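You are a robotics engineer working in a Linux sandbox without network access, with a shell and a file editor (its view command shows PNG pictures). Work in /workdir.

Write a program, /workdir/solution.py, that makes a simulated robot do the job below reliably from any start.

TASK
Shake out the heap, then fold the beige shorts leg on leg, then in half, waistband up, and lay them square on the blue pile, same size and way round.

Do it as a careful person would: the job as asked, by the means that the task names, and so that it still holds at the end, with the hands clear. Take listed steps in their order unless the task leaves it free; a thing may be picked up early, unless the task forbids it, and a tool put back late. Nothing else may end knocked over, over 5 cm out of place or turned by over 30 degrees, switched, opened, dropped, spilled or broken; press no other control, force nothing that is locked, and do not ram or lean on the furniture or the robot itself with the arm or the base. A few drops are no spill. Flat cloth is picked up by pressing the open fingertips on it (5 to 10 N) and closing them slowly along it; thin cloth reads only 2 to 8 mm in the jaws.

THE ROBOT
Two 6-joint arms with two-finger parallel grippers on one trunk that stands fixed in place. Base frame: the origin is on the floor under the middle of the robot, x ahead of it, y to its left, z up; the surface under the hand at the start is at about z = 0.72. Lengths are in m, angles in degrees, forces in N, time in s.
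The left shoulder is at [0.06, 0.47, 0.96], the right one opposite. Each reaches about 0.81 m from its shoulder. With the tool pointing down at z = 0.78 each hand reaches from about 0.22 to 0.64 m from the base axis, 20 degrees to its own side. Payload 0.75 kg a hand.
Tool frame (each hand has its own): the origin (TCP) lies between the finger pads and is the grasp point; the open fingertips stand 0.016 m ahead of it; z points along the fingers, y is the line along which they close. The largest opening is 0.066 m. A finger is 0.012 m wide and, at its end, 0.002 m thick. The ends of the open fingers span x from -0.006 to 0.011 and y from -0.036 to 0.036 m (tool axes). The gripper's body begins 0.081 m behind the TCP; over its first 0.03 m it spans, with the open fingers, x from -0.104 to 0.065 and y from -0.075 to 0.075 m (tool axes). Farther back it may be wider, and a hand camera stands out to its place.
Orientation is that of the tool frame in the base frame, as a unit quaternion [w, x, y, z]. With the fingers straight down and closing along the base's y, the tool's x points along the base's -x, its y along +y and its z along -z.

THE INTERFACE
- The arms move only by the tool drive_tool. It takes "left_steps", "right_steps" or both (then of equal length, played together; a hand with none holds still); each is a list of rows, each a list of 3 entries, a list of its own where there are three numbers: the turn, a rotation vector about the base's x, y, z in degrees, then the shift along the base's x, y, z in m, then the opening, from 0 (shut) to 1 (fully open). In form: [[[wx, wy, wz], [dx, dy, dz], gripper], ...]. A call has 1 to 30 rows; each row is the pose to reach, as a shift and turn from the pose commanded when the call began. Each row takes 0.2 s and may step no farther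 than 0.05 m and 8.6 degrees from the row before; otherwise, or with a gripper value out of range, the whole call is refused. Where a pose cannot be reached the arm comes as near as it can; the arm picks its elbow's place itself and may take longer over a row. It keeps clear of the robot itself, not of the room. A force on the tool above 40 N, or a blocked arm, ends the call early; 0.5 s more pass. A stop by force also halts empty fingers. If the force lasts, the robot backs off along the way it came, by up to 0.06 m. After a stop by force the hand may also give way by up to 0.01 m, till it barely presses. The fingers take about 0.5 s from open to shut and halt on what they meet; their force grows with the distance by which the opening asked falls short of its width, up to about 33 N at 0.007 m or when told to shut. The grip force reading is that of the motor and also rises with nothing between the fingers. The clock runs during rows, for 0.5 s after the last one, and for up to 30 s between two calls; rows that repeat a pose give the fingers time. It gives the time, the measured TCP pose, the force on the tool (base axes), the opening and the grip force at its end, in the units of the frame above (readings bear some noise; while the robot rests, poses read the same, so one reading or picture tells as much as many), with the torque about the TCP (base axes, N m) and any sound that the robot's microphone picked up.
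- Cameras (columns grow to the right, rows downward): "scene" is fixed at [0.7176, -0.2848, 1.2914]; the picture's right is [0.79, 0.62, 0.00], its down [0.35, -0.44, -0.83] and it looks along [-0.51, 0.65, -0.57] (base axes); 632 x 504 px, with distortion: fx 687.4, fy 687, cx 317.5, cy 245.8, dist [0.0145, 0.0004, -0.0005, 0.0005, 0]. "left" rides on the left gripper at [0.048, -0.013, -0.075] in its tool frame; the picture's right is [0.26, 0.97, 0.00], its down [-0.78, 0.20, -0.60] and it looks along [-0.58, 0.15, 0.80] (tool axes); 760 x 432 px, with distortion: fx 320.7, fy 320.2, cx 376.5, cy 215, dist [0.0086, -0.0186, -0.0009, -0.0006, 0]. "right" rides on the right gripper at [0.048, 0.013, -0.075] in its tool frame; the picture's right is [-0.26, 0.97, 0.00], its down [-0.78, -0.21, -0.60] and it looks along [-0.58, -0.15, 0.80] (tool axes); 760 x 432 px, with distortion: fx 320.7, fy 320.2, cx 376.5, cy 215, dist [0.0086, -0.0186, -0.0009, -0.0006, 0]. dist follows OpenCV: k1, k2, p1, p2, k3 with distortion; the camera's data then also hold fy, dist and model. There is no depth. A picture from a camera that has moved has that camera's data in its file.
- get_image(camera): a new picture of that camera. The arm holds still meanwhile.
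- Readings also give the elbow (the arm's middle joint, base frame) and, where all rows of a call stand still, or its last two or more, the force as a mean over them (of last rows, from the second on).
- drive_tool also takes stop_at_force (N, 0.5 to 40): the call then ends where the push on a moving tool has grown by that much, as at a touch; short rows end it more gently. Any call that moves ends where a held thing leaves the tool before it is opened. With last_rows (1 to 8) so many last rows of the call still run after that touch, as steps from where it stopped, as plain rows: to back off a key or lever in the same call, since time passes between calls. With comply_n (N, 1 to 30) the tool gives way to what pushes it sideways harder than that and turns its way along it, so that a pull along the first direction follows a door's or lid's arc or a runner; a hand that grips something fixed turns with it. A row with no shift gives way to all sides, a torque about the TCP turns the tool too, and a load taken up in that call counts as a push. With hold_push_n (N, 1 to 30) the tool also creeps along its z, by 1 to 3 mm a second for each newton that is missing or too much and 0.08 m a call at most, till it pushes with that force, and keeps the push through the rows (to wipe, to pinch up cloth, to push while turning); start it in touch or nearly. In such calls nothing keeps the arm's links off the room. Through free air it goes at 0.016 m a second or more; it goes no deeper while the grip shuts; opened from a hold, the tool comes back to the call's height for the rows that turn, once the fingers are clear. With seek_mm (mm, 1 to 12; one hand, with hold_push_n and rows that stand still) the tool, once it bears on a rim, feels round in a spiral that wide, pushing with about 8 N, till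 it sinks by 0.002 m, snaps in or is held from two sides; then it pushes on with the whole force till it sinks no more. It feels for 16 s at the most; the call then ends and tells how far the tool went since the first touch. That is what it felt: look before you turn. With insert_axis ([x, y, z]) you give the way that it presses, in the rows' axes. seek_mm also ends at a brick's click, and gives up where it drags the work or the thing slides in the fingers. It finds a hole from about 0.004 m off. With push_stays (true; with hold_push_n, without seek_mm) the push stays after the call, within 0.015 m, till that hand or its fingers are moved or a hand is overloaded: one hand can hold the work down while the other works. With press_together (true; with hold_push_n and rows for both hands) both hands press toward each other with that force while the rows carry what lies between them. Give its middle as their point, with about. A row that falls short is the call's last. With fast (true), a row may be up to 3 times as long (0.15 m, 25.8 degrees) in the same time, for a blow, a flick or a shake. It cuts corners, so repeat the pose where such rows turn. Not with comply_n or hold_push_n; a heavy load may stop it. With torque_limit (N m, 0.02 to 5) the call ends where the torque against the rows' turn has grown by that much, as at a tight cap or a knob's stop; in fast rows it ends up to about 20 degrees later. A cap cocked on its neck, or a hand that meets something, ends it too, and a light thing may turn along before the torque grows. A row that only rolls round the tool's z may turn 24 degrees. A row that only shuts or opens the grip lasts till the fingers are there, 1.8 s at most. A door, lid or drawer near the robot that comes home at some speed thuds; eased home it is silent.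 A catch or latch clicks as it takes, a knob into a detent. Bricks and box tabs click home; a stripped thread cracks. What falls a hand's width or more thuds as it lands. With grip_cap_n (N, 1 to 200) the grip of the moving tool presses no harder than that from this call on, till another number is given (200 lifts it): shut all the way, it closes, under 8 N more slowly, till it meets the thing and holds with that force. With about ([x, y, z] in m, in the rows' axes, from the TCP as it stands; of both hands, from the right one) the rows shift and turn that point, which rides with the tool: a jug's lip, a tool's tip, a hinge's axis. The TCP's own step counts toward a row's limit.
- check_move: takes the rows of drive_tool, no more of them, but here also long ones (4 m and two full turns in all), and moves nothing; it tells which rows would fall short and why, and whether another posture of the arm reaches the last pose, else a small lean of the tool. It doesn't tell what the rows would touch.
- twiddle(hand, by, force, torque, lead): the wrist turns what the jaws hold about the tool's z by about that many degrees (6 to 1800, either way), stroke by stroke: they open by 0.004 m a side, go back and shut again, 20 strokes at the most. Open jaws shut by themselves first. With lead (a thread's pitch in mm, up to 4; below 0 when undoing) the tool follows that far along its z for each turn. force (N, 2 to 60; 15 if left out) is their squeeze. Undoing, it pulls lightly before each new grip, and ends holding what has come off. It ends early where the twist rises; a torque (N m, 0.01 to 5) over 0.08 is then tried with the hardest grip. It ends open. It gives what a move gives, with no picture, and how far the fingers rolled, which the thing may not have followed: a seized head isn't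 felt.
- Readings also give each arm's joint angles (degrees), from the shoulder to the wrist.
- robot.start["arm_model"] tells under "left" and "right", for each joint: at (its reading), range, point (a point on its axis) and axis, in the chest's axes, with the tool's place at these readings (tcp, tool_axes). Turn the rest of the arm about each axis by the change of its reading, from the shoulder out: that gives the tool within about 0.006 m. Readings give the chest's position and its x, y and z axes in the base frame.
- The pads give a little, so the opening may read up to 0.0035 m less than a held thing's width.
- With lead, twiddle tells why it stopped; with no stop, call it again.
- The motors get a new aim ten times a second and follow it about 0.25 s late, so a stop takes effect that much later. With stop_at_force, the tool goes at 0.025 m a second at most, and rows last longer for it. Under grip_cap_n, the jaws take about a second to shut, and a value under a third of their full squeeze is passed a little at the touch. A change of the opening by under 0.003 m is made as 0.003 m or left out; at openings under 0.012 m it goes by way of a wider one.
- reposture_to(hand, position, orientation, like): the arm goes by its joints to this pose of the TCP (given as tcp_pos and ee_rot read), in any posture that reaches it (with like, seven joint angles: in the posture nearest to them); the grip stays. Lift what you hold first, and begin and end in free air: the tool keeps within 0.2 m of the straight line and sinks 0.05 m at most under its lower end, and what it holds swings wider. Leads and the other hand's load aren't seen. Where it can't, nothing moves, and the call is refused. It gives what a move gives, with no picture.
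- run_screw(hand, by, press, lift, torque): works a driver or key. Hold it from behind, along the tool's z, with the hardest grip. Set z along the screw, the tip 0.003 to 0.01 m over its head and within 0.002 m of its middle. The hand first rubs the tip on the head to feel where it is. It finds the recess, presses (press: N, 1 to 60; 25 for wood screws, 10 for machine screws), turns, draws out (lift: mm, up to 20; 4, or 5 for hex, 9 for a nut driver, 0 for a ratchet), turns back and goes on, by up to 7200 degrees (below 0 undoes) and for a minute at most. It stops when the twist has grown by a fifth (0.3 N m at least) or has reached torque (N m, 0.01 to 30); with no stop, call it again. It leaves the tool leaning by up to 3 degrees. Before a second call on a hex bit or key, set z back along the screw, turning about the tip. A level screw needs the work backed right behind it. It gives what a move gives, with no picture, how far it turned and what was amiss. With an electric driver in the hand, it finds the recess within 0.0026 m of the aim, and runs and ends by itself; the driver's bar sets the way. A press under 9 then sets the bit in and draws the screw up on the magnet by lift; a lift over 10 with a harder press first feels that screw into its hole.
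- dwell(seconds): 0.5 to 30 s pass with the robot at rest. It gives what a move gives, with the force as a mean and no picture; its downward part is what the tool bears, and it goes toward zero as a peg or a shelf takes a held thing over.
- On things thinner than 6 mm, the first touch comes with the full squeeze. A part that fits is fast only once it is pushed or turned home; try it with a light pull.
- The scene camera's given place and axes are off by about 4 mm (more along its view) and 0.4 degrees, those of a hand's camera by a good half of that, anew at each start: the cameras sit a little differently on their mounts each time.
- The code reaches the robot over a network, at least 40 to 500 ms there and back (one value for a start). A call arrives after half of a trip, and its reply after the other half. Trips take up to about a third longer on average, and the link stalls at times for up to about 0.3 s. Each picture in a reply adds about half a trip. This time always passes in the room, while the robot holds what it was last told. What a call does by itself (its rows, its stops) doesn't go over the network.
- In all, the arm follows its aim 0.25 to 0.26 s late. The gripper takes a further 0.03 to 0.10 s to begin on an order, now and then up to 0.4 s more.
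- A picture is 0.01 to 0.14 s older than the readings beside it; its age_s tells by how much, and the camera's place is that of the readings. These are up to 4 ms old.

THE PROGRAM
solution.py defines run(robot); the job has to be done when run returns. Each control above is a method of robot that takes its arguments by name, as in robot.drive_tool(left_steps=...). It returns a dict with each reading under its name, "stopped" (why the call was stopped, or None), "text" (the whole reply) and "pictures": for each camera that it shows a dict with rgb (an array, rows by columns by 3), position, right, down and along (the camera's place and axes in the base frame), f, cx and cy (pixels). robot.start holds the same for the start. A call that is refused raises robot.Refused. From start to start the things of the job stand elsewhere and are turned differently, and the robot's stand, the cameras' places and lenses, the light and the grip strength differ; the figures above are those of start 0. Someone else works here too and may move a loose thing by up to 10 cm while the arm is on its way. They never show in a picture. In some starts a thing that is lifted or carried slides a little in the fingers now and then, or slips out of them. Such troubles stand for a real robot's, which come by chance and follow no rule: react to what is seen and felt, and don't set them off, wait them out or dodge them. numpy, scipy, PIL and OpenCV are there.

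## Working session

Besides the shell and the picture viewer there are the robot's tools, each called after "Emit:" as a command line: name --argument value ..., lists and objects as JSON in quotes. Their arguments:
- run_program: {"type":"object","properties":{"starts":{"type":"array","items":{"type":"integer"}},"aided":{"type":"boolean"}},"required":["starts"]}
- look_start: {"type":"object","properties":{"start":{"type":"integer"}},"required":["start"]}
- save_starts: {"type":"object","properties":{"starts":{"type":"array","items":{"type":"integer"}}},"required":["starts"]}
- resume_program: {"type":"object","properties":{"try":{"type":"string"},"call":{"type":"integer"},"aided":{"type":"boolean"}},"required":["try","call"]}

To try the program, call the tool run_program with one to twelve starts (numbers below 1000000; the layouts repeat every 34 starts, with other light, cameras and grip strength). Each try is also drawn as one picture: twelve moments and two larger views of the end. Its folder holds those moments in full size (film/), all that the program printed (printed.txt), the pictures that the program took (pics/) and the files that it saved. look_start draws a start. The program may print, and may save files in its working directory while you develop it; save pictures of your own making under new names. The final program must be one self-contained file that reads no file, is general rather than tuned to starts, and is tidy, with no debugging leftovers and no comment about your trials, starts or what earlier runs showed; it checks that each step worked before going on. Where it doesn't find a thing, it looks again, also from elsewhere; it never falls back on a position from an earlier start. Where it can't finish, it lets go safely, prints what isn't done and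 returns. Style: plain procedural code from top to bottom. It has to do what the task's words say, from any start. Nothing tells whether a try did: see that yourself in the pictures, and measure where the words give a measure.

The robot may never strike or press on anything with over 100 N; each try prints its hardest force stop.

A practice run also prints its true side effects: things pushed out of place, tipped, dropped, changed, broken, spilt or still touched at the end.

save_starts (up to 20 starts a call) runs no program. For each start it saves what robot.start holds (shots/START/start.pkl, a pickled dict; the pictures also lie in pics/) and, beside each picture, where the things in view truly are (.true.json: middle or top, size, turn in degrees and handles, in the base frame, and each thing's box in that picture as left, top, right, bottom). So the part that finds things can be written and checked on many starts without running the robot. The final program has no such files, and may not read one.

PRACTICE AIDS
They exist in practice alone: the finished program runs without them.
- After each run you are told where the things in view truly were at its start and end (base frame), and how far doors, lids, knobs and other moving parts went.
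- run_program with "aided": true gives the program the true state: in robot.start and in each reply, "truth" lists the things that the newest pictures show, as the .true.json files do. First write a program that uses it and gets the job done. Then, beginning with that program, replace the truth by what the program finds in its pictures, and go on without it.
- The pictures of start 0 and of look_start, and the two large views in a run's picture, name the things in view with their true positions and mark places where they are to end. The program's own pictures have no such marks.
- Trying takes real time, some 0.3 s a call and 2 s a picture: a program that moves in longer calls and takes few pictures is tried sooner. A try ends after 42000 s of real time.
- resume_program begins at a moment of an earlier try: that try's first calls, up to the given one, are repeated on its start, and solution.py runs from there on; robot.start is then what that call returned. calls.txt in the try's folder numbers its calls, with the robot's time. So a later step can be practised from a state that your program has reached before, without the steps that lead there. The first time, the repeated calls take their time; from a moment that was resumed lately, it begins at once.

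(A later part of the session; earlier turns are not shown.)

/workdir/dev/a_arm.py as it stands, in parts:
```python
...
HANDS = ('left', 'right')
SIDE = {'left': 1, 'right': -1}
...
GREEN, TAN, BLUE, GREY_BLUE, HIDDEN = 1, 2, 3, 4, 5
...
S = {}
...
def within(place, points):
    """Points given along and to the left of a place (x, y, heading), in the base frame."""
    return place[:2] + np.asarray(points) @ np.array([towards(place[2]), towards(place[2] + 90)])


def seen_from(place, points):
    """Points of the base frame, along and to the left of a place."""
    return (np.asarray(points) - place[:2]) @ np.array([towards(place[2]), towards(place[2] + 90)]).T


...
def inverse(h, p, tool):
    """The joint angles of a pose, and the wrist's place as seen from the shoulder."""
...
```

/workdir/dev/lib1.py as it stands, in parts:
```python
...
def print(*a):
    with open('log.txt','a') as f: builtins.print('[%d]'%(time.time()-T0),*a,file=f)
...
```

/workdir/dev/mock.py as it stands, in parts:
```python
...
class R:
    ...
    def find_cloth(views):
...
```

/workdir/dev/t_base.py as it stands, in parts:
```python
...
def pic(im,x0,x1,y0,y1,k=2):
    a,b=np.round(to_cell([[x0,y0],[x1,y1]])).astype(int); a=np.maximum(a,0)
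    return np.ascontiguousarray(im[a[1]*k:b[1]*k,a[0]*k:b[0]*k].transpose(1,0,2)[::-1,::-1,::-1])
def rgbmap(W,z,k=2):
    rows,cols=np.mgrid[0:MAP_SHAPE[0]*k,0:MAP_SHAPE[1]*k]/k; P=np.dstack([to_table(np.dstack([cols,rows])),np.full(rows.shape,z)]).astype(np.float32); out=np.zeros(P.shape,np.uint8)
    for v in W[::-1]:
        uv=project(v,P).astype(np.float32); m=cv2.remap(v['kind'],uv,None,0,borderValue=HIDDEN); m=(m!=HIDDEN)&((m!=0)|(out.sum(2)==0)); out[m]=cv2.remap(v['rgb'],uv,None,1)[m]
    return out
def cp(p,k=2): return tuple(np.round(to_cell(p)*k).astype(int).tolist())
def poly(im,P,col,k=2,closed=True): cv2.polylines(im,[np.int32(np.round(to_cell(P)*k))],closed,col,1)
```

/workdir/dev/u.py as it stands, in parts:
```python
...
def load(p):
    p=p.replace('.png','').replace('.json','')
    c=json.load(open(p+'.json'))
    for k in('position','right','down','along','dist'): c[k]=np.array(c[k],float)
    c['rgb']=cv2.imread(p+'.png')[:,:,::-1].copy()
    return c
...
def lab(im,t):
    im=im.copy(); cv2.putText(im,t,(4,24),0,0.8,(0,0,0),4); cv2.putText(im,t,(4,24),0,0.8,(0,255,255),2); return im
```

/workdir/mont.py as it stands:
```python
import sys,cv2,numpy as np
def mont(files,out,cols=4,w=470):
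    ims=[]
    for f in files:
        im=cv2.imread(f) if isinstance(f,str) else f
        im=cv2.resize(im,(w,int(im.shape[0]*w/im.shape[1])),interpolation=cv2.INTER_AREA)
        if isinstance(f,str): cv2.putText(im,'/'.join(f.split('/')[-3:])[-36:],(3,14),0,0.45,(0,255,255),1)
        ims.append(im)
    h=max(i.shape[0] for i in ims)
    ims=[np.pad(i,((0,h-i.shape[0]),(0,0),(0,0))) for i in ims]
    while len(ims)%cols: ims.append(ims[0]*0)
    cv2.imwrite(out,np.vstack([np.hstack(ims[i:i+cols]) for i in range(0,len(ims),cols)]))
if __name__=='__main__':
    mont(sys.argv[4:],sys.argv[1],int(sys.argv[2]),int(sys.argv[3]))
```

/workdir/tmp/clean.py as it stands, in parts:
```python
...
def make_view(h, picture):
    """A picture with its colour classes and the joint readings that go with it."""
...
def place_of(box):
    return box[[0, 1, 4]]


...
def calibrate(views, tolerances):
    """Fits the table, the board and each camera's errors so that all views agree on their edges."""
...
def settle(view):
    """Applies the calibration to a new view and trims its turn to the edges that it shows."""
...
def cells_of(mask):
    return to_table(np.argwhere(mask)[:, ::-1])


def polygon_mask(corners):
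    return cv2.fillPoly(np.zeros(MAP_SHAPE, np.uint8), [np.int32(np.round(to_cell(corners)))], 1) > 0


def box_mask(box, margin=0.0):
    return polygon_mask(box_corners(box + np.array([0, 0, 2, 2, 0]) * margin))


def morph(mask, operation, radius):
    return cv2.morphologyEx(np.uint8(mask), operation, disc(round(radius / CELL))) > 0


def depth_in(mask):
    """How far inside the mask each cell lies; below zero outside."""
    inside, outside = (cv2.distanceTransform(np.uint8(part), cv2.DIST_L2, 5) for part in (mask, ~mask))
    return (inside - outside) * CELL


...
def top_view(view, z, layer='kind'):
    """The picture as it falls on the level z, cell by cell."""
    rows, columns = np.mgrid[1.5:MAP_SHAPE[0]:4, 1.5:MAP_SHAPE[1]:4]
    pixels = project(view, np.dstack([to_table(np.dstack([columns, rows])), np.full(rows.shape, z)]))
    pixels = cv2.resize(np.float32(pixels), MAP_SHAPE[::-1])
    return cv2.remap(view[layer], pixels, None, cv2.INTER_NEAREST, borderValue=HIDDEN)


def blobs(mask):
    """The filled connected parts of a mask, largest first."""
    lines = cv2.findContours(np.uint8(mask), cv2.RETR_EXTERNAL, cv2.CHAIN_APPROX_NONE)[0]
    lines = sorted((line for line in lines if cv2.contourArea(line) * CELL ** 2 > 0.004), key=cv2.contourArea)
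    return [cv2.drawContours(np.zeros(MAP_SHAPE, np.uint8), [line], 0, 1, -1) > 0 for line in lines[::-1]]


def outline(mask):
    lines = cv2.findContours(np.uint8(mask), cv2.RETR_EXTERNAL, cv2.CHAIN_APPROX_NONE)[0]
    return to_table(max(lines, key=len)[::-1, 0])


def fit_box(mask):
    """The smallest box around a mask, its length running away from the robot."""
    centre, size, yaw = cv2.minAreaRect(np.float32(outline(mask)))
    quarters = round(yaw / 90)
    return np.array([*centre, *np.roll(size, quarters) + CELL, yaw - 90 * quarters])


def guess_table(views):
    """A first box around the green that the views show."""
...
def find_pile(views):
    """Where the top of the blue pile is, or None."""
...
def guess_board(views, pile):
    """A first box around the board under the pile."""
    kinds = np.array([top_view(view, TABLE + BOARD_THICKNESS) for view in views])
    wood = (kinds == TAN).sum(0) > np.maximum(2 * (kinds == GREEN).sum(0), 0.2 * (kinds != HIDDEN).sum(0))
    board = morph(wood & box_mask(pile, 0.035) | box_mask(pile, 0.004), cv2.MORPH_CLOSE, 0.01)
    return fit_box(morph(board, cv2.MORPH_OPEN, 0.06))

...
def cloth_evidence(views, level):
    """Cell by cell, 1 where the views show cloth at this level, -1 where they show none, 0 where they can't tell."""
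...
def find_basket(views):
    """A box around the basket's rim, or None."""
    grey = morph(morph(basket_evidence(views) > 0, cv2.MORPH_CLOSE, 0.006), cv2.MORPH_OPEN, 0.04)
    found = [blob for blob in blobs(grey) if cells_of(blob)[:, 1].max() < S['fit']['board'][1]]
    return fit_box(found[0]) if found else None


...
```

Emit:
run_program --starts '[410,411,412,413,414,415,416,417,418,419,420,421]'

```text
start 410: the program ran to its end; ended at 276 s after 158 calls; force stops 0; side effects: none; picture: runs/035_start410/film.png
truly, at the start (base frame, m): beige shorts middle [0.461, -0.061, 0.753], its own corners (two of the hem, then the upper outer ends) [[0.507, -0.071, 0.721], [0.498, 0.059, 0.721], [0.393, 0.057, 0.726], [0.368, -0.091, 0.722]], the middle of its top edge [0.441, 0.015, 0.721], 18% lying open
truly, at the end (base frame, m): beige shorts middle [0.443, 0.427, 0.775], its own corners (two of the hem, then the upper outer ends) [[0.407, 0.252, 0.771], [0.555, 0.302, 0.75], [0.572, 0.358, 0.762], [0.468, 0.281, 0.787]], the middle of its top edge [0.583, 0.427, 0.79], 30% lying open; folded blue shorts middle [0.438, 0.401, 0.752], turned -105.0 degrees; folded blue shorts middle [0.454, 0.391, 0.736], turned -111.0 degrees; pile board middle [0.453, 0.39, 0.724], turned -109.0 degrees; work basket middle [0.619, -0.383, 0.765], turned -24.0 degrees

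start 411: the program ran to its end; ended at 310 s after 146 calls; force stops 0; side effects: none; picture: runs/035_start411/film.png
truly, at the start (base frame, m): beige shorts middle [0.449, -0.019, 0.753], its own corners (two of the hem, then the upper outer ends) [[0.403, -0.009, 0.721], [0.412, -0.139, 0.721], [0.517, -0.137, 0.726], [0.542, 0.011, 0.722]], the middle of its top edge [0.469, -0.095, 0.721], 18% lying open; folded blue shorts middle [0.458, 0.425, 0.752], turned -75.0 degrees
truly, at the end (base frame, m): beige shorts middle [0.439, 0.443, 0.771], its own corners (two of the hem, then the upper outer ends) [[0.532, 0.292, 0.762], [0.545, 0.3, 0.77], [0.589, 0.428, 0.763], [0.573, 0.424, 0.796]], the middle of its top edge [0.546, 0.602, 0.781], 31% lying open; folded blue shorts middle [0.457, 0.426, 0.752], turned -75.0 degrees; pile board middle [0.46, 0.431, 0.724], turned -76.0 degrees

start 412: the program ran to its end; ended at 256 s after 146 calls; force stops 0; side effects: none; picture: runs/035_start412/film.png
truly, at the start (base frame, m): beige shorts middle [0.449, 0.031, 0.753], its own corners (two of the hem, then the upper outer ends) [[0.403, 0.041, 0.721], [0.412, -0.089, 0.721], [0.517, -0.087, 0.726], [0.542, 0.061, 0.722]], the middle of its top edge [0.469, -0.045, 0.721], 18% lying open; folded blue shorts middle [0.394, 0.459, 0.752], turned -86.0 degrees; folded blue shorts middle [0.4, 0.465, 0.736], turned -89.0 degrees; pile board middle [0.398, 0.464, 0.724], turned -87.0 degrees
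truly, at the end (base frame, m): beige shorts middle [0.383, 0.498, 0.775], its own corners (two of the hem, then the upper outer ends) [[0.387, 0.287, 0.758], [0.535, 0.422, 0.752], [0.515, 0.475, 0.772], [0.502, 0.425, 0.782]], the middle of its top edge [0.512, 0.61, 0.789], 33% lying open; folded blue shorts middle [0.394, 0.459, 0.752], turned -86.0 degrees; folded blue shorts middle [0.399, 0.466, 0.736], turned -89.0 degrees; pile board middle [0.398, 0.464, 0.724], turned -87.0 degrees; work basket middle [0.635, -0.365, 0.765], turned 5.0 degrees
Not done: the folded shorts lie 5.2 cm off the pile.

start 413: the program ran to its end; ended at 267 s after 134 calls; force stops 0; side effects: none; picture: runs/035_start413/film.png
truly, at the start (base frame, m): beige shorts middle [0.449, -0.019, 0.753], its own corners (two of the hem, then the upper outer ends) [[0.403, -0.009, 0.721], [0.412, -0.139, 0.721], [0.517, -0.137, 0.726], [0.542, 0.011, 0.722]], the middle of its top edge [0.469, -0.095, 0.721], 18% lying open; folded blue shorts middle [0.441, 0.371, 0.752], turned -110.0 degrees; pile board middle [0.447, 0.375, 0.724], turned -111.0 degrees; folded blue shorts middle [0.449, 0.375, 0.736], turned -112.0 degrees
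truly, at the end (base frame, m): beige shorts middle [0.429, 0.399, 0.771], its own corners (two of the hem, then the upper outer ends) [[0.408, 0.224, 0.767], [0.439, 0.233, 0.765], [0.572, 0.305, 0.778], [0.533, 0.307, 0.793]], the middle of its top edge [0.613, 0.459, 0.791], 32% lying open; folded blue shorts middle [0.441, 0.372, 0.752], turned -110.0 degrees; folded blue shorts middle [0.449, 0.375, 0.736], turned -112.0 degrees; pile board middle [0.447, 0.375, 0.724], turned -111.0 degrees; work basket middle [0.61, -0.393, 0.765], turned -3.0 degrees

start 414: the program ran to its end; ended at 341 s after 160 calls; force stops 0; side effects: none; picture: runs/035_start414/film.png
truly, at the start (base frame, m): beige shorts middle [0.411, 0.189, 0.753], its own corners (two of the hem, then the upper outer ends) [[0.457, 0.179, 0.721], [0.448, 0.309, 0.721], [0.343, 0.307, 0.726], [0.318, 0.159, 0.722]], the middle of its top edge [0.391, 0.265, 0.721], 18% lying open; folded blue shorts middle [0.401, 0.631, 0.752], turned -74.0 degrees; pile board middle [0.403, 0.637, 0.724], turned -75.0 degrees; work basket middle [0.573, -0.131, 0.765], turned -9.0 degrees
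truly, at the end (base frame, m): beige shorts middle [0.385, 0.64, 0.771], its own corners (two of the hem, then the upper outer ends) [[0.465, 0.477, 0.772], [0.509, 0.52, 0.767], [0.545, 0.655, 0.764], [0.525, 0.628, 0.781]], the middle of its top edge [0.491, 0.798, 0.793], 32% lying open; folded blue shorts middle [0.4, 0.631, 0.752], turned -74.0 degrees; pile board middle [0.403, 0.637, 0.724], turned -75.0 degrees
Not done: the basket was not seen back in its place.

start 415: the program ran to its end; ended at 330 s after 180 calls; force stops 0; side effects: none; picture: runs/035_start415/film.png
truly, at the start (base frame, m): beige shorts middle [0.449, 0.181, 0.753], its own corners (two of the hem, then the upper outer ends) [[0.403, 0.191, 0.721], [0.412, 0.061, 0.721], [0.517, 0.063, 0.726], [0.542, 0.211, 0.722]], the middle of its top edge [0.469, 0.105, 0.721], 18% lying open; folded blue shorts middle [0.384, 0.602, 0.752], turned -78.0 degrees; folded blue shorts middle [0.388, 0.609, 0.736], turned -80.0 degrees; work basket middle [0.63, -0.234, 0.765], turned -3.0 degrees; pile board middle [0.387, 0.608, 0.724], turned -79.0 degrees
truly, at the end (base frame, m): beige shorts middle [0.376, 0.617, 0.77], its own corners (two of the hem, then the upper outer ends) [[0.457, 0.442, 0.758], [0.465, 0.467, 0.772], [0.543, 0.626, 0.767], [0.509, 0.598, 0.774]], the middle of its top edge [0.494, 0.772, 0.793], 31% lying open; folded blue shorts middle [0.384, 0.602, 0.752], turned -78.0 degrees; folded blue shorts middle [0.388, 0.609, 0.736], turned -80.0 degrees; pile board middle [0.387, 0.608, 0.724], turned -79.0 degrees

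start 416: the program ran to its end; ended at 231 s after 131 calls; force stops 0; side effects: none; picture: runs/035_start416/film.png
truly, at the start (base frame, m): beige shorts middle [0.449, 0.081, 0.753], its own corners (two of the hem, then the upper outer ends) [[0.403, 0.091, 0.721], [0.412, -0.039, 0.721], [0.517, -0.037, 0.726], [0.542, 0.111, 0.722]], the middle of its top edge [0.469, 0.005, 0.721], 18% lying open
truly, at the end (base frame, m): beige shorts middle [0.378, 0.546, 0.771], its own corners (two of the hem, then the upper outer ends) [[0.459, 0.389, 0.762], [0.462, 0.386, 0.78], [0.534, 0.515, 0.772], [0.506, 0.513, 0.793]], the middle of its top edge [0.507, 0.687, 0.776], 29% lying open; folded blue shorts middle [0.39, 0.534, 0.752], turned -85.0 degrees; folded blue shorts middle [0.396, 0.54, 0.736], turned -88.0 degrees; pile board middle [0.394, 0.539, 0.724], turned -87.0 degrees; work basket middle [0.58, -0.291, 0.765], turned 6.0 degrees

start 417: the program ran to its end; ended at 280 s after 140 calls; force stops 0; side effects: none; picture: runs/035_start417/film.png
truly, at the start (base frame, m): beige shorts middle [0.449, -0.019, 0.753], its own corners (two of the hem, then the upper outer ends) [[0.403, -0.009, 0.721], [0.412, -0.139, 0.721], [0.517, -0.137, 0.726], [0.542, 0.011, 0.722]], the middle of its top edge [0.469, -0.095, 0.721], 18% lying open; folded blue shorts middle [0.46, 0.416, 0.752], turned -79.0 degrees; folded blue shorts middle [0.464, 0.423, 0.736], turned -82.0 degrees; pile board middle [0.463, 0.422, 0.724], turned -80.0 degrees
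truly, at the end (base frame, m): beige shorts middle [0.45, 0.44, 0.77], its own corners (two of the hem, then the upper outer ends) [[0.52, 0.263, 0.77], [0.555, 0.299, 0.77], [0.602, 0.425, 0.765], [0.594, 0.425, 0.791]], the middle of its top edge [0.568, 0.597, 0.774], 31% lying open; folded blue shorts middle [0.459, 0.417, 0.752], turned -79.0 degrees; folded blue shorts middle [0.464, 0.424, 0.736], turned -82.0 degrees; pile board middle [0.463, 0.422, 0.724], turned -80.0 degrees; work basket middle [0.587, -0.37, 0.765], turned 16.0 degrees

start 418: the program ran to its end; ended at 343 s after 165 calls; force stops 0; side effects: none; picture: runs/035_start418/film.png
truly, at the start (base frame, m): beige shorts middle [0.461, 0.039, 0.753], its own corners (two of the hem, then the upper outer ends) [[0.507, 0.029, 0.721], [0.498, 0.159, 0.721], [0.393, 0.157, 0.726], [0.368, 0.009, 0.722]], the middle of its top edge [0.441, 0.115, 0.721], 18% lying open; work basket middle [0.59, -0.285, 0.765], turned -9.0 degrees; folded blue shorts middle [0.421, 0.46, 0.752], turned -89.0 degrees; pile board middle [0.425, 0.465, 0.724], turned -90.0 degrees; folded blue shorts middle [0.427, 0.466, 0.736], turned -92.0 degrees
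truly, at the end (base frame, m): beige shorts middle [0.411, 0.483, 0.772], its own corners (two of the hem, then the upper outer ends) [[0.434, 0.287, 0.749], [0.504, 0.347, 0.769], [0.569, 0.456, 0.771], [0.525, 0.419, 0.787]], the middle of its top edge [0.547, 0.596, 0.792], 33% lying open; folded blue shorts middle [0.421, 0.461, 0.752], turned -89.0 degrees; folded blue shorts middle [0.426, 0.467, 0.736], turned -92.0 degrees; pile board middle [0.425, 0.466, 0.724], turned -90.0 degrees; work basket middle [0.591, -0.289, 0.765], turned -11.0 degrees

start 419: the program ran to its end; ended at 234 s after 134 calls; force stops 0; side effects: none; picture: runs/035_start419/film.png
truly, at the start (base frame, m): beige shorts middle [0.449, 0.131, 0.753], its own corners (two of the hem, then the upper outer ends) [[0.403, 0.141, 0.721], [0.412, 0.011, 0.721], [0.517, 0.013, 0.726], [0.542, 0.161, 0.722]], the middle of its top edge [0.469, 0.055, 0.721], 18% lying open; folded blue shorts middle [0.388, 0.517, 0.752], turned -90.0 degrees; folded blue shorts middle [0.394, 0.523, 0.736], turned -93.0 degrees; pile board middle [0.392, 0.523, 0.724], turned -91.0 degrees; work basket middle [0.661, -0.244, 0.765], turned 7.0 degrees
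truly, at the end (base frame, m): beige shorts middle [0.375, 0.54, 0.771], its own corners (two of the hem, then the upper outer ends) [[0.422, 0.371, 0.762], [0.439, 0.374, 0.773], [0.535, 0.492, 0.767], [0.508, 0.502, 0.783]], the middle of its top edge [0.527, 0.668, 0.764], 30% lying open; folded blue shorts middle [0.388, 0.518, 0.752], turned -90.0 degrees; folded blue shorts middle [0.393, 0.524, 0.736], turned -93.0 degrees; pile board middle [0.392, 0.523, 0.724], turned -91.0 degrees

start 420: the program ran to its end; ended at 304 s after 154 calls; force stops 0; side effects: none; picture: runs/035_start420/film.png
truly, at the start (base frame, m): beige shorts middle [0.449, 0.031, 0.753], its own corners (two of the hem, then the upper outer ends) [[0.403, 0.041, 0.721], [0.412, -0.089, 0.721], [0.517, -0.087, 0.726], [0.542, 0.061, 0.722]], the middle of its top edge [0.469, -0.045, 0.721], 18% lying open; work basket middle [0.649, -0.315, 0.765], turned -17.0 degrees; folded blue shorts middle [0.403, 0.416, 0.752], turned -100.0 degrees; folded blue shorts middle [0.41, 0.422, 0.736], turned -103.0 degrees; pile board middle [0.408, 0.421, 0.724], turned -101.0 degrees
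truly, at the end (base frame, m): beige shorts middle [0.378, 0.454, 0.773], its own corners (two of the hem, then the upper outer ends) [[0.367, 0.283, 0.774], [0.42, 0.298, 0.772], [0.515, 0.363, 0.783], [0.501, 0.371, 0.788]], the middle of its top edge [0.56, 0.527, 0.778], 31% lying open; folded blue shorts middle [0.403, 0.418, 0.752], turned -100.0 degrees; folded blue shorts middle [0.41, 0.422, 0.736], turned -103.0 degrees; pile board middle [0.408, 0.421, 0.724], turned -101.0 degrees
Not done: the folded shorts lie 4.2 cm off the pile.

start 421: the program ran to its end; ended at 247 s after 134 calls; force stops 0; side effects: none; picture: runs/035_start421/film.png
truly, at the start (base frame, m): beige shorts middle [0.511, 0.09, 0.753], its own corners (two of the hem, then the upper outer ends) [[0.557, 0.079, 0.721], [0.548, 0.209, 0.721], [0.443, 0.208, 0.726], [0.418, 0.059, 0.722]], the middle of its top edge [0.491, 0.165, 0.721], 18% lying open; work basket middle [0.63, -0.217, 0.765], turned -4.0 degrees; folded blue shorts middle [0.493, 0.538, 0.752], turned -90.0 degrees
truly, at the end (base frame, m): beige shorts middle [0.476, 0.556, 0.77], its own corners (two of the hem, then the upper outer ends) [[0.532, 0.386, 0.768], [0.557, 0.409, 0.774], [0.626, 0.518, 0.777], [0.613, 0.507, 0.789]], the middle of its top edge [0.626, 0.683, 0.776], 31% lying open; folded blue shorts middle [0.492, 0.538, 0.752], turned -89.0 degrees; folded blue shorts middle [0.498, 0.544, 0.736], turned -92.0 degrees; pile board middle [0.496, 0.543, 0.724], turned -91.0 degrees
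```

```bash
cd /workdir/runs/035_start412; ls; ls film | head -30; ls pics | tail -8; ls pics | wc -l; tail -12 calls.txt | cut -c1-200; cat pics/$(ls pics | grep json | tail -1) | head -c 1200
```

```text
calls.txt
film
film.png
pics
printed.txt
solution.py
00_0s.png
01_21s.png
02_39s.png
03_56s.png
04_75s.png
05_93s.png
06_106s.png
07_132s.png
08_160s.png
09_191s.png
10_229s.png
11_256s.png
164_left.json
164_left.png
166_left.json
166_left.png
168_right.json
168_right.png
175_right.json
175_right.png
94
135 232.6 s get_image
136 234.1 s drive_tool
137 234.2 s get_image
138 238.0 s drive_tool
139 238.1 s get_image
140 241.8 s drive_tool
141 245.9 s drive_tool
142 248.2 s drive_tool
143 250.0 s drive_tool
144 252.8 s drive_tool
145 252.9 s get_image
146 256.4 s drive_tool
{"position": [0.4682, -0.2622, 1.2078], "right": [0.2611, -0.9408, 0.2159], "down": [-0.8301, -0.333, -0.4471], "along": [0.4926, -0.0625, -0.868], "f": 320.7, "cx": 376.5, "cy": 215.0, "fy": 320.2, "dist": [0.0086, -0.0186, -0.0009, -0.0006, 0], "model": "radial", "age_s": 0.04}
```

View /workdir/runs/035_start412/film.png

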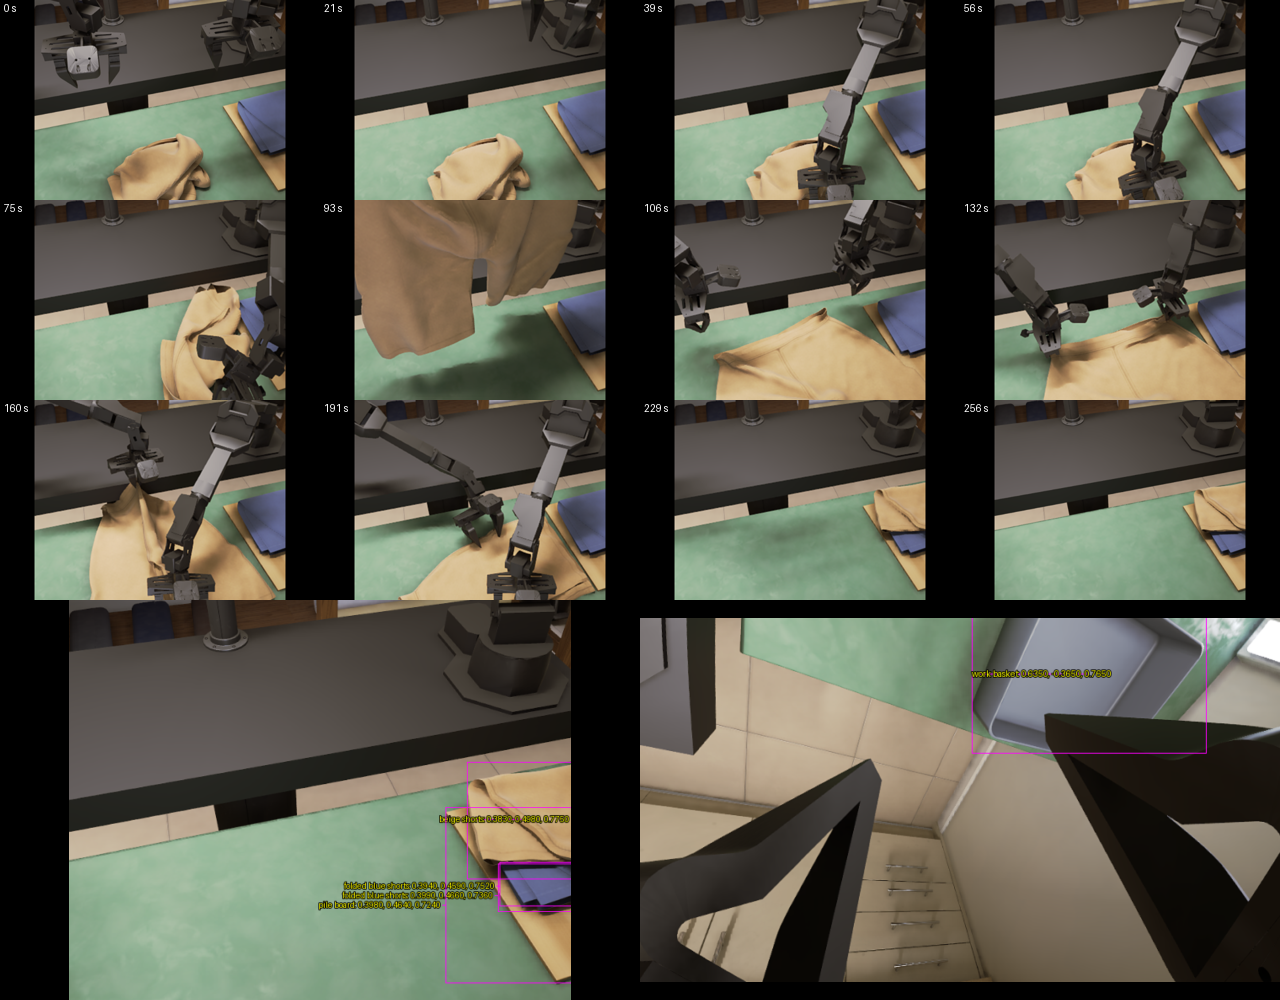

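```bash
cd /workdir/dev; cat t_tow.py | head -40; cat t_base.py; ls ../runs/035_start412/pics | grep png | tr '\n' ' '
```

```text
from t_base import *
IDEAL=np.array([[.19,-.3],[.272,-.185],[.277,-.01]])
def kabsch(P,Q):
    p,q=P-P.mean(0),Q-Q.mean(0); a=np.degrees(np.arctan2((p[:,0]*q[:,1]-p[:,1]*q[:,0]).sum(),(p*q).sum())); return np.r_[within(np.r_[Q.mean(0),a],-P.mean(0)),a]
if __name__=='__main__':
 run=int(sys.argv[1])
 for s in map(int,sys.argv[2].split(',')):
    L=runlog(run,s); S.update(pickle.load(open(f'/workdir/runs/{run:03d}_start{s}/state.pkl','rb'))); A=np.r_[box_corners(S['pile'])[1],S['pile'][4]]; print('start',s,(A*[1000,1000,1]).round())
    for e in L:
        if e['tag'] in('folded','carry','final'):
            t=e['truth']['beige shorts']; c=np.array(t['own_corners'])[:,:2]; q=seen_from(A,[(c[0]+c[1])/2,(c[2]+c[3])/2,t['neck'][:2]]); S['reply']=e['reply']; h=seen_from(A,fingertip('left')[:2]); k=kabsch(IDEAL,q)
            print(' ',e['tag'],int(e['t']),'H,W,N',(q*1000).astype(int).tolist(),'pose',(k*[1000,1000,1]).astype(int),'hand',(h*1000).astype(int),'in cloth',(seen_from(k,h)*1000).astype(int),'d',(np.linalg.norm(q-h,axis=1)*1000).astype(int), (seen_from(A,np.array(t['corners'])[:,:2])*1000).astype(int).tolist() if e['tag']=='final' else '')
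import sys,time;sys.path.insert(0,'/workdir/dev')
from u import *
import os
for f in ('a_arm','b_see','c_find'):
    if os.path.exists(f'/workdir/dev/{f}.py'): exec(compile(open(f'/workdir/dev/{f}.py').read(),f'/workdir/dev/{f}.py','exec'))
def note(*a): pass
np.set_printoptions(precision=2,suppress=True,linewidth=220,legacy='1.25')
def V(e):
    S['reply']=e['reply']; v=make_view(e['h'],load(e['file'])); v['tag']=e['tag']; v['truth']=e['truth']; return v
def setup(run,s,fresh=False):
    L=runlog(run,s); f=f'/workdir/tmp/fit_{run}_{s}.pkl'
    if os.path.exists(f) and not fresh: S['fit']=pickle.load(open(f,'rb')); return L
    W=[V(e) for e in L if e['tag'] in('start','survey')]; t=time.time()
    S['fit']={'table':guess_table(W),'scene':np.zeros(6),'left':np.zeros(12),'right':np.zeros(12)}; t0=S['fit']['table'].copy()
    calibrate(W,(0.15,0.08,0.04)); S['fit']['board']=b0=guess_board(W,fit_box(find_pile(W))); calibrate(W,(0.04,0.02))
    b=[e for e in L if e['tag']=='survey'][-1]['truth'].get('pile board'); B=S['fit']['board']
    if b: print(s,'%.1fs'%(time.time()-t),'table',S['fit']['table'].round(3),'init',((t0-S['fit']['table'])[:4]*1000).round(),'board0',((b0[:2]-b['centre'][:2])*1000).round(),'err',((B[:2]-b['centre'][:2])*1000).round(),(B[2:4]*1000).round(),round((B[4]-b['yaw']+45)%90-45,1))
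    pickle.dump(S['fit'],open(f,'wb')); return L
def pic(im,x0,x1,y0,y1,k=2):
    a,b=np.round(to_cell([[x0,y0],[x1,y1]])).astype(int); a=np.maximum(a,0)
    return np.ascontiguousarray(im[a[1]*k:b[1]*k,a[0]*k:b[0]*k].transpose(1,0,2)[::-1,::-1,::-1])
def rgbmap(W,z,k=2):
    rows,cols=np.mgrid[0:MAP_SHAPE[0]*k,0:MAP_SHAPE[1]*k]/k; P=np.dstack([to_table(np.dstack([cols,rows])),np.full(rows.shape,z)]).astype(np.float32); out=np.zeros(P.shape,np.uint8)
    for v in W[::-1]:
        uv=project(v,P).astype(np.float32); m=cv2.remap(v['kind'],uv,None,0,borderValue=HIDDEN); m=(m!=HIDDEN)&((m!=0)|(out.sum(2)==0)); out[m]=cv2.remap(v['rgb'],uv,None,1)[m]
    return out
def cp(p,k=2): return tuple(np.round(to_cell(p)*k).astype(int).tolist())
def poly(im,P,col,k=2,closed=True): cv2.polylines(im,[np.int32(np.round(to_cell(P)*k))],closed,col,1)
000_left.png 000_right.png 000_scene.png 002_left.png 003_right.png 005_left.png 006_right.png 009_left.png 010_right.png 012_left.png 013_right.png 015_left.png 016_right.png 025_right.png 027_left.png 030_left.png 032_left.png 043_left.png 045_left.png 047_left.png 061_right.png 064_right.png 081_left.png 082_right.png 085_left.png 086_right.png 099_left.png 100_right.png 103_right.png 111_left.png 125_left.png 127_left.png 128_right.png 130_left.png 131_right.png 143_right.png 147_right.png 149_right.png 151_right.png 153_right.png 155_right.png 157_right.png 159_right.png 164_left.png 166_left.png 168_right.png 175_right.png 
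```

```bash
cd /workdir/dev; cat u.py | head -40; cat > t_cl.py <<'E'
"""t_cl.py RUN starts cols w : end states of clean runs, from the program's own pictures"""
from t_base import *
import glob
def tool_of(h,pic):
    A=np.array([pic['right'],pic['down'],pic['along']]); sg=SIDE[h]
    B=np.array([[.26*sg,.97,0],[-.78,.205*sg,-.6],[-.58,.15*sg,.8]]); R=Rot.align_vectors(A,B)[0]
    return np.array(pic['position'])-R.apply([.048,-.013*sg,-.075]),R
def CV(f,width=.066):
    h=f.split('_')[-1][:-4]; pic=load(f)
    if h in HANDS:
        q=inverse(h,*tool_of(h,pic))[0]; sg=-SIDE[h]; q=q*[sg,1,1,sg,1,sg]; S['reply']={h+'_width':width,h+'_joint angles':np.r_[q[:2],0,q[2:]]}
    v=make_view(h,pic); v['file']=f; return v
def files(run,s): return sorted(glob.glob(f'/workdir/runs/{run:03d}_start{s}/pics/*.png'))
def prepare(run,s):
    F=files(run,s); c=f'/workdir/tmp/cl_{run}_{s}.pkl'
    if os.path.exists(c): S.update(pickle.load(open(c,'rb'))); return F
    W=[CV(f) for f in F[:13]]
    S['fit']={'scene':np.zeros(6),'left':np.zeros(12),'right':np.zeros(12)}; S['fit']['table']=guess_table(W); calibrate(W,(0.15,0.08,0.04))
    S['fit']['board']=guess_board(W,fit_box(find_pile(W))); calibrate(W,(0.04,0.02)); p=find_pile(W); S['pile']=fit_box(p); S['shape']=seen_from(place_of(S['pile']),outline(p)); S['basket']=find_basket(W)
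    pickle.dump({k:S[k] for k in('fit','pile','shape','basket')},open(c,'wb')); return F
def pile_view(F):
    for f in [f for f in F[13:] if 'left' in f][::-1]:
        v=settle(CV(f)); k=top_view(v,.755)
        if (k[box_mask(S['pile'],-.02)]==BLUE).mean()>.85 and v['place'][2]>1.2 and np.linalg.norm(v['place'][:2]-S['pile'][:2])<.25: return v
def measure(run,s):
    F=prepare(run,s); pv=pile_view(F); E=[settle(CV(f)) for f in [f for f in F if 'left' in f][-2:]]
    pile=find_pile([pv]) if pv is not None else None
    if pile is not None: S['pile']=fit_box(pile); S['shape']=seen_from(place_of(S['pile']),outline(pile))
    P=place_of(S['pile']); m=blobs(morph((cloth_evidence(E,.772)>0)&box_mask(S['pile'],.08),cv2.MORPH_OPEN,.004))
    im=rgbmap(E,.772); poly(im,within(P,S['shape']),(255,0,0)); txt='no cloth'
    if m:
        q=seen_from(P,outline(m[0])); o=np.r_[S['shape'].min(0)-q.min(0),q.max(0)-S['shape'].max(0)]*1000; poly(im,outline(m[0]),(255,255,0))
        inside=polygon_mask(within(P,S['shape']))
        txt='near %+.0f right %+.0f far %+.0f left %+.0f | size %+.0f %+.0f | out %.0f short %.0f'%(*o,o[0]+o[2],o[1]+o[3],-1000*depth_in(inside)[m[0]].min(),-1000*depth_in(m[0])[inside].min())
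    c=np.array(cp(P[:2]),float); M=cv2.getRotationMatrix2D(tuple(c),P[2],1); M[:,2]+=240-c
    return txt,np.ascontiguousarray(cv2.warpAffine(im,M,(480,480)).transpose(1,0,2)[::-1,::-1,::-1]),pv
if __name__=='__main__':
    run=int(sys.argv[1]); ims=[]
    starts=sorted(int(d.split('start')[1]) for d in glob.glob(f'/workdir/runs/{run:03d}_start*')) if sys.argv[2]=='all' else map(int,sys.argv[2].split(','))
    for s in starts:
        txt,im,pv=measure(run,s); print(s,txt,'' if pv is not None else '(no pile view)'); ims.append(lab(im,str(s)))
    mont(ims,'/workdir/tmp/a.png',int(sys.argv[3]),int(sys.argv[4]))
E
python3 t_cl.py 35 all 4 460
```

```text
import json,cv2,numpy as np,glob,sys
sys.path.insert(0,'/workdir')
from mont import mont
def load(p):
    p=p.replace('.png','').replace('.json','')
    c=json.load(open(p+'.json'))
    for k in('position','right','down','along','dist'): c[k]=np.array(c[k],float)
    c['rgb']=cv2.imread(p+'.png')[:,:,::-1].copy()
    return c
def proj(c,P):
    P=np.asarray(P,float);d=P-c['position']
    z=np.maximum(d@c['along'],1e-4);x=d@c['right']/z;y=d@c['down']/z
    k1,k2,p1,p2,k3=c['dist'];r=np.minimum(x*x+y*y,2.5);g=1+k1*r+k2*r*r+k3*r**3
    return np.stack([c['cx']+c['f']*(x*g+2*p1*x*y+p2*(r+2*x*x)),c['cy']+c['fy']*(y*g+p1*(r+2*y*y)+2*p2*x*y)],-1)
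def unproj(c,uv,z):
    K=np.array([[c['f'],0,c['cx']],[0,c['fy'],c['cy']],[0,0,1]])
    n=cv2.undistortPoints(np.array(uv,float).reshape(-1,1,2),K,c['dist']).reshape(-1,2)
    d=n[:,:1]*c['right']+n[:,1:]*c['down']+c['along']
    return c['position']+d*((z-c['position'][2])/d[:,2])[:,None]
def ortho(c,z=0.72,x0=0.1,x1=1.0,y0=-0.6,y1=1.1,s=0.002,grid=True):
    X,Y=np.meshgrid(np.arange(x1,x0,-s),np.arange(y1,y0,-s),indexing='ij')
    uv=proj(c,np.stack([X,Y,X*0+z],-1)).astype(np.float32)
    im=cv2.remap(c['rgb'][:,:,::-1],uv[...,0],uv[...,1],cv2.INTER_LINEAR)
    if grid:
        for x in np.arange(np.ceil(x0*10),x1*10):
            for y in np.arange(np.ceil(y0*10),y1*10):
                cv2.drawMarker(im,(int(round((y1-y/10)/s)),int(round((x1-x/10)/s))),(0,0,255),0,5)
            cv2.putText(im,'%.1f'%(x/10),(0,int((x1-x/10)/s)),0,0.4,(0,255,255))
        for y in np.arange(np.ceil(y0*10),y1*10): cv2.putText(im,'%.1f'%(y/10),(int((y1-y/10)/s)-8,im.shape[0]-4),0,0.4,(0,255,255))
    return im
import pickle
def runlog(run,s):
    d=f'/workdir/runs/{run:03d}_start{s}'; L=pickle.load(open(d+'/log.pkl','rb'))
    fs={h:sorted(glob.glob(d+f'/pics/*_{h}.png')) for h in('left','right','scene')}
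    for e in L: e['file']=fs[e['h']].pop(0)
    return L
def lab(im,t):
    im=im.copy(); cv2.putText(im,t,(4,24),0,0.8,(0,0,0),4); cv2.putText(im,t,(4,24),0,0.8,(0,255,255),2); return im
410 near +22 right -8 far -12 left -6 | size +10 -14 | out 23 short 46 
411 near -7 right -7 far -8 left -11 | size -15 -17 | out -4 short 14 
412 near +4 right -9 far -11 left -10 | size -7 -19 | out 4 short 60 
413 near +14 right -7 far -7 left -10 | size +7 -17 | out 17 short 17 
414 near +4 right -8 far -7 left -11 | size -3 -18 | out 6 short 21 
415 near -4 right -7 far -7 left -10 | size -11 -17 | out -4 short 18 
416 near +0 right -6 far -7 left -10 | size -7 -16 | out 2 short 14 
417 near -9 right -7 far -7 left -11 | size -16 -18 | out -4 short 18 
418 near +16 right -8 far -6 left -12 | size +10 -20 | out 22 short 28 
419 near +4 right -6 far -6 left +4 | size -2 -2 | out 6 short 13 
420 near +27 right -11 far -7 left -10 | size +20 -22 | out 32 short 39 
421 near +6 right -6 far -8 left -12 | size -2 -18 | out 6 short 13 
```

View /workdir/tmp/a.png

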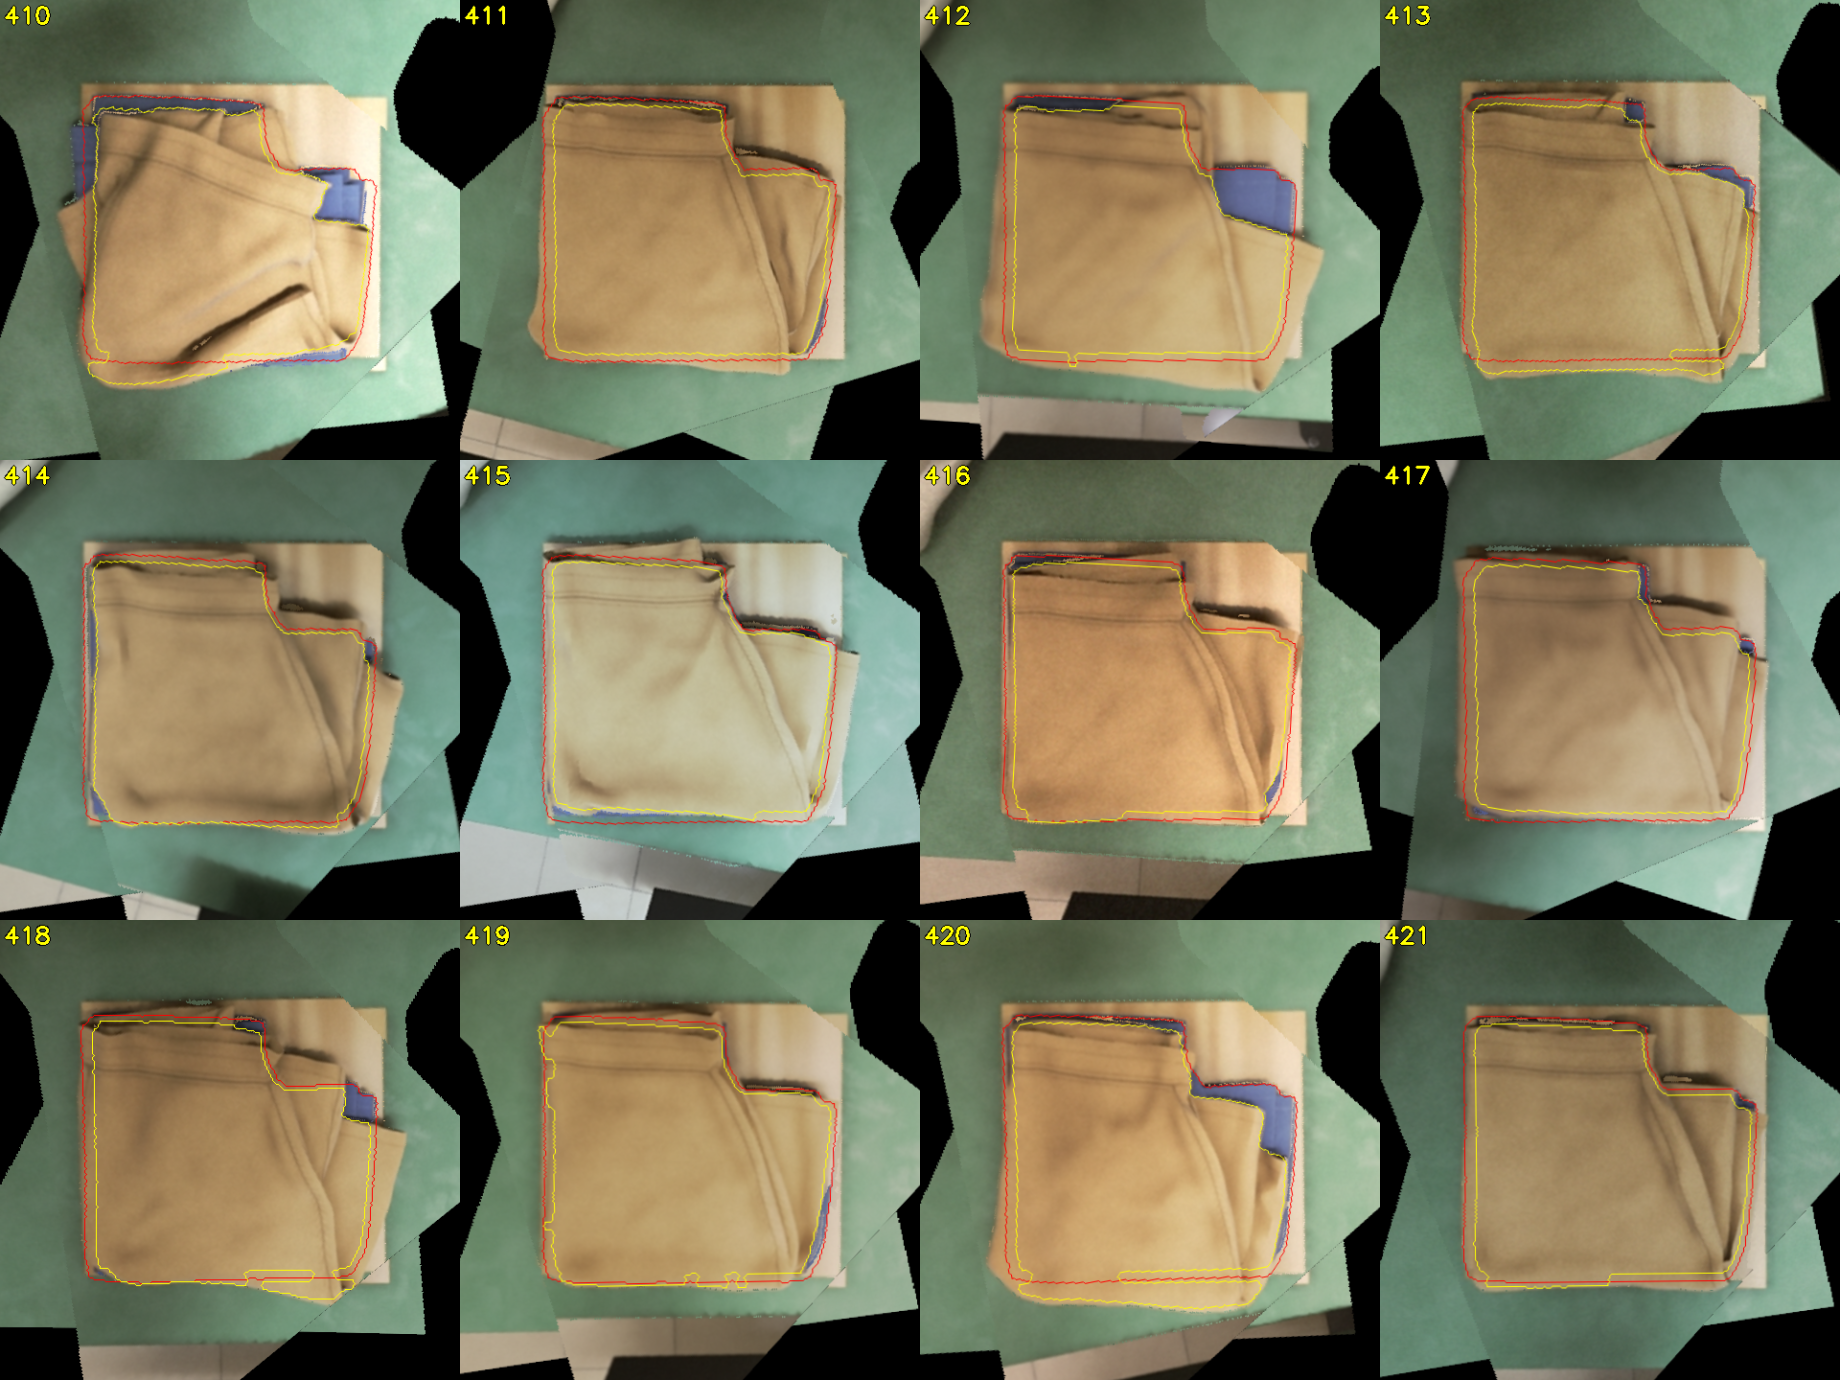

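```bash
cd /workdir/dev; cat > t_cl2.py <<'E'
"""t_cl2.py RUN starts w : doubled, folded, tow pictures, end"""
from t_cl import *
def crop(W,z,P,half=240,lines=()):
    im=rgbmap(W,z)
    for L,c in lines: poly(im,L,c)
    c=np.array(cp(P[:2]),float); M=cv2.getRotationMatrix2D(tuple(c),P[2],240/half); M[:,2]+=240-c
    return np.ascontiguousarray(cv2.warpAffine(im,M,(480,480)).transpose(1,0,2)[::-1,::-1,::-1])
def stages(run,s):
    F=prepare(run,s); pv=pile_view(F); i=F.index(pv['file']); pile=find_pile([pv]); S['pile']=fit_box(pile); S['shape']=seen_from(place_of(S['pile']),outline(pile))
    L=[k for k,f in enumerate(F) if 'left' in f]; e=L[-2]; j=e-1
    while 'right' in F[j-1] and not('left' in F[j-2] and int(os.path.basename(F[j-1])[:3])==int(os.path.basename(F[j-2])[:3])+1): j-=1
    return F[i+1:i+3],F[j],F[j+1:e],[F[k] for k in L[-2:]]
if __name__=='__main__':
  run=int(sys.argv[1]); ims=[]
  for s in map(int,sys.argv[2].split(',')):
    D_,fo,T,E=stages(run,s); P=place_of(S['pile']); sh=(within(P,S['shape']),(255,0,0))
    W=[settle(CV(f)) for f in D_]; m=find_cloth(W)[0]; ims.append(lab(crop(W,.728,np.r_[cells_of(m).mean(0),13],290),str(s)))
    W=[settle(CV(fo))]; m=find_cloth(W)[0]; ims.append(crop(W,.732,np.r_[cells_of(m).mean(0),-25]))
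    for k in (1,3,len(T)-2): W=[settle(CV(T[k]))]; ims.append(lab(crop(W,.76,np.r_[within(P,(0,-.16+.035*k)),P[2]],290,[sh]),'%d/%d'%(k+1,len(T))))
    ims.append(crop([settle(CV(f)) for f in E],.772,P,240,[sh]))
  mont(ims,'/workdir/tmp/a.png',6,int(sys.argv[3]))
E
python3 t_cl2.py 35 410,412,414,418,420 330
```

```text
(no output)
```

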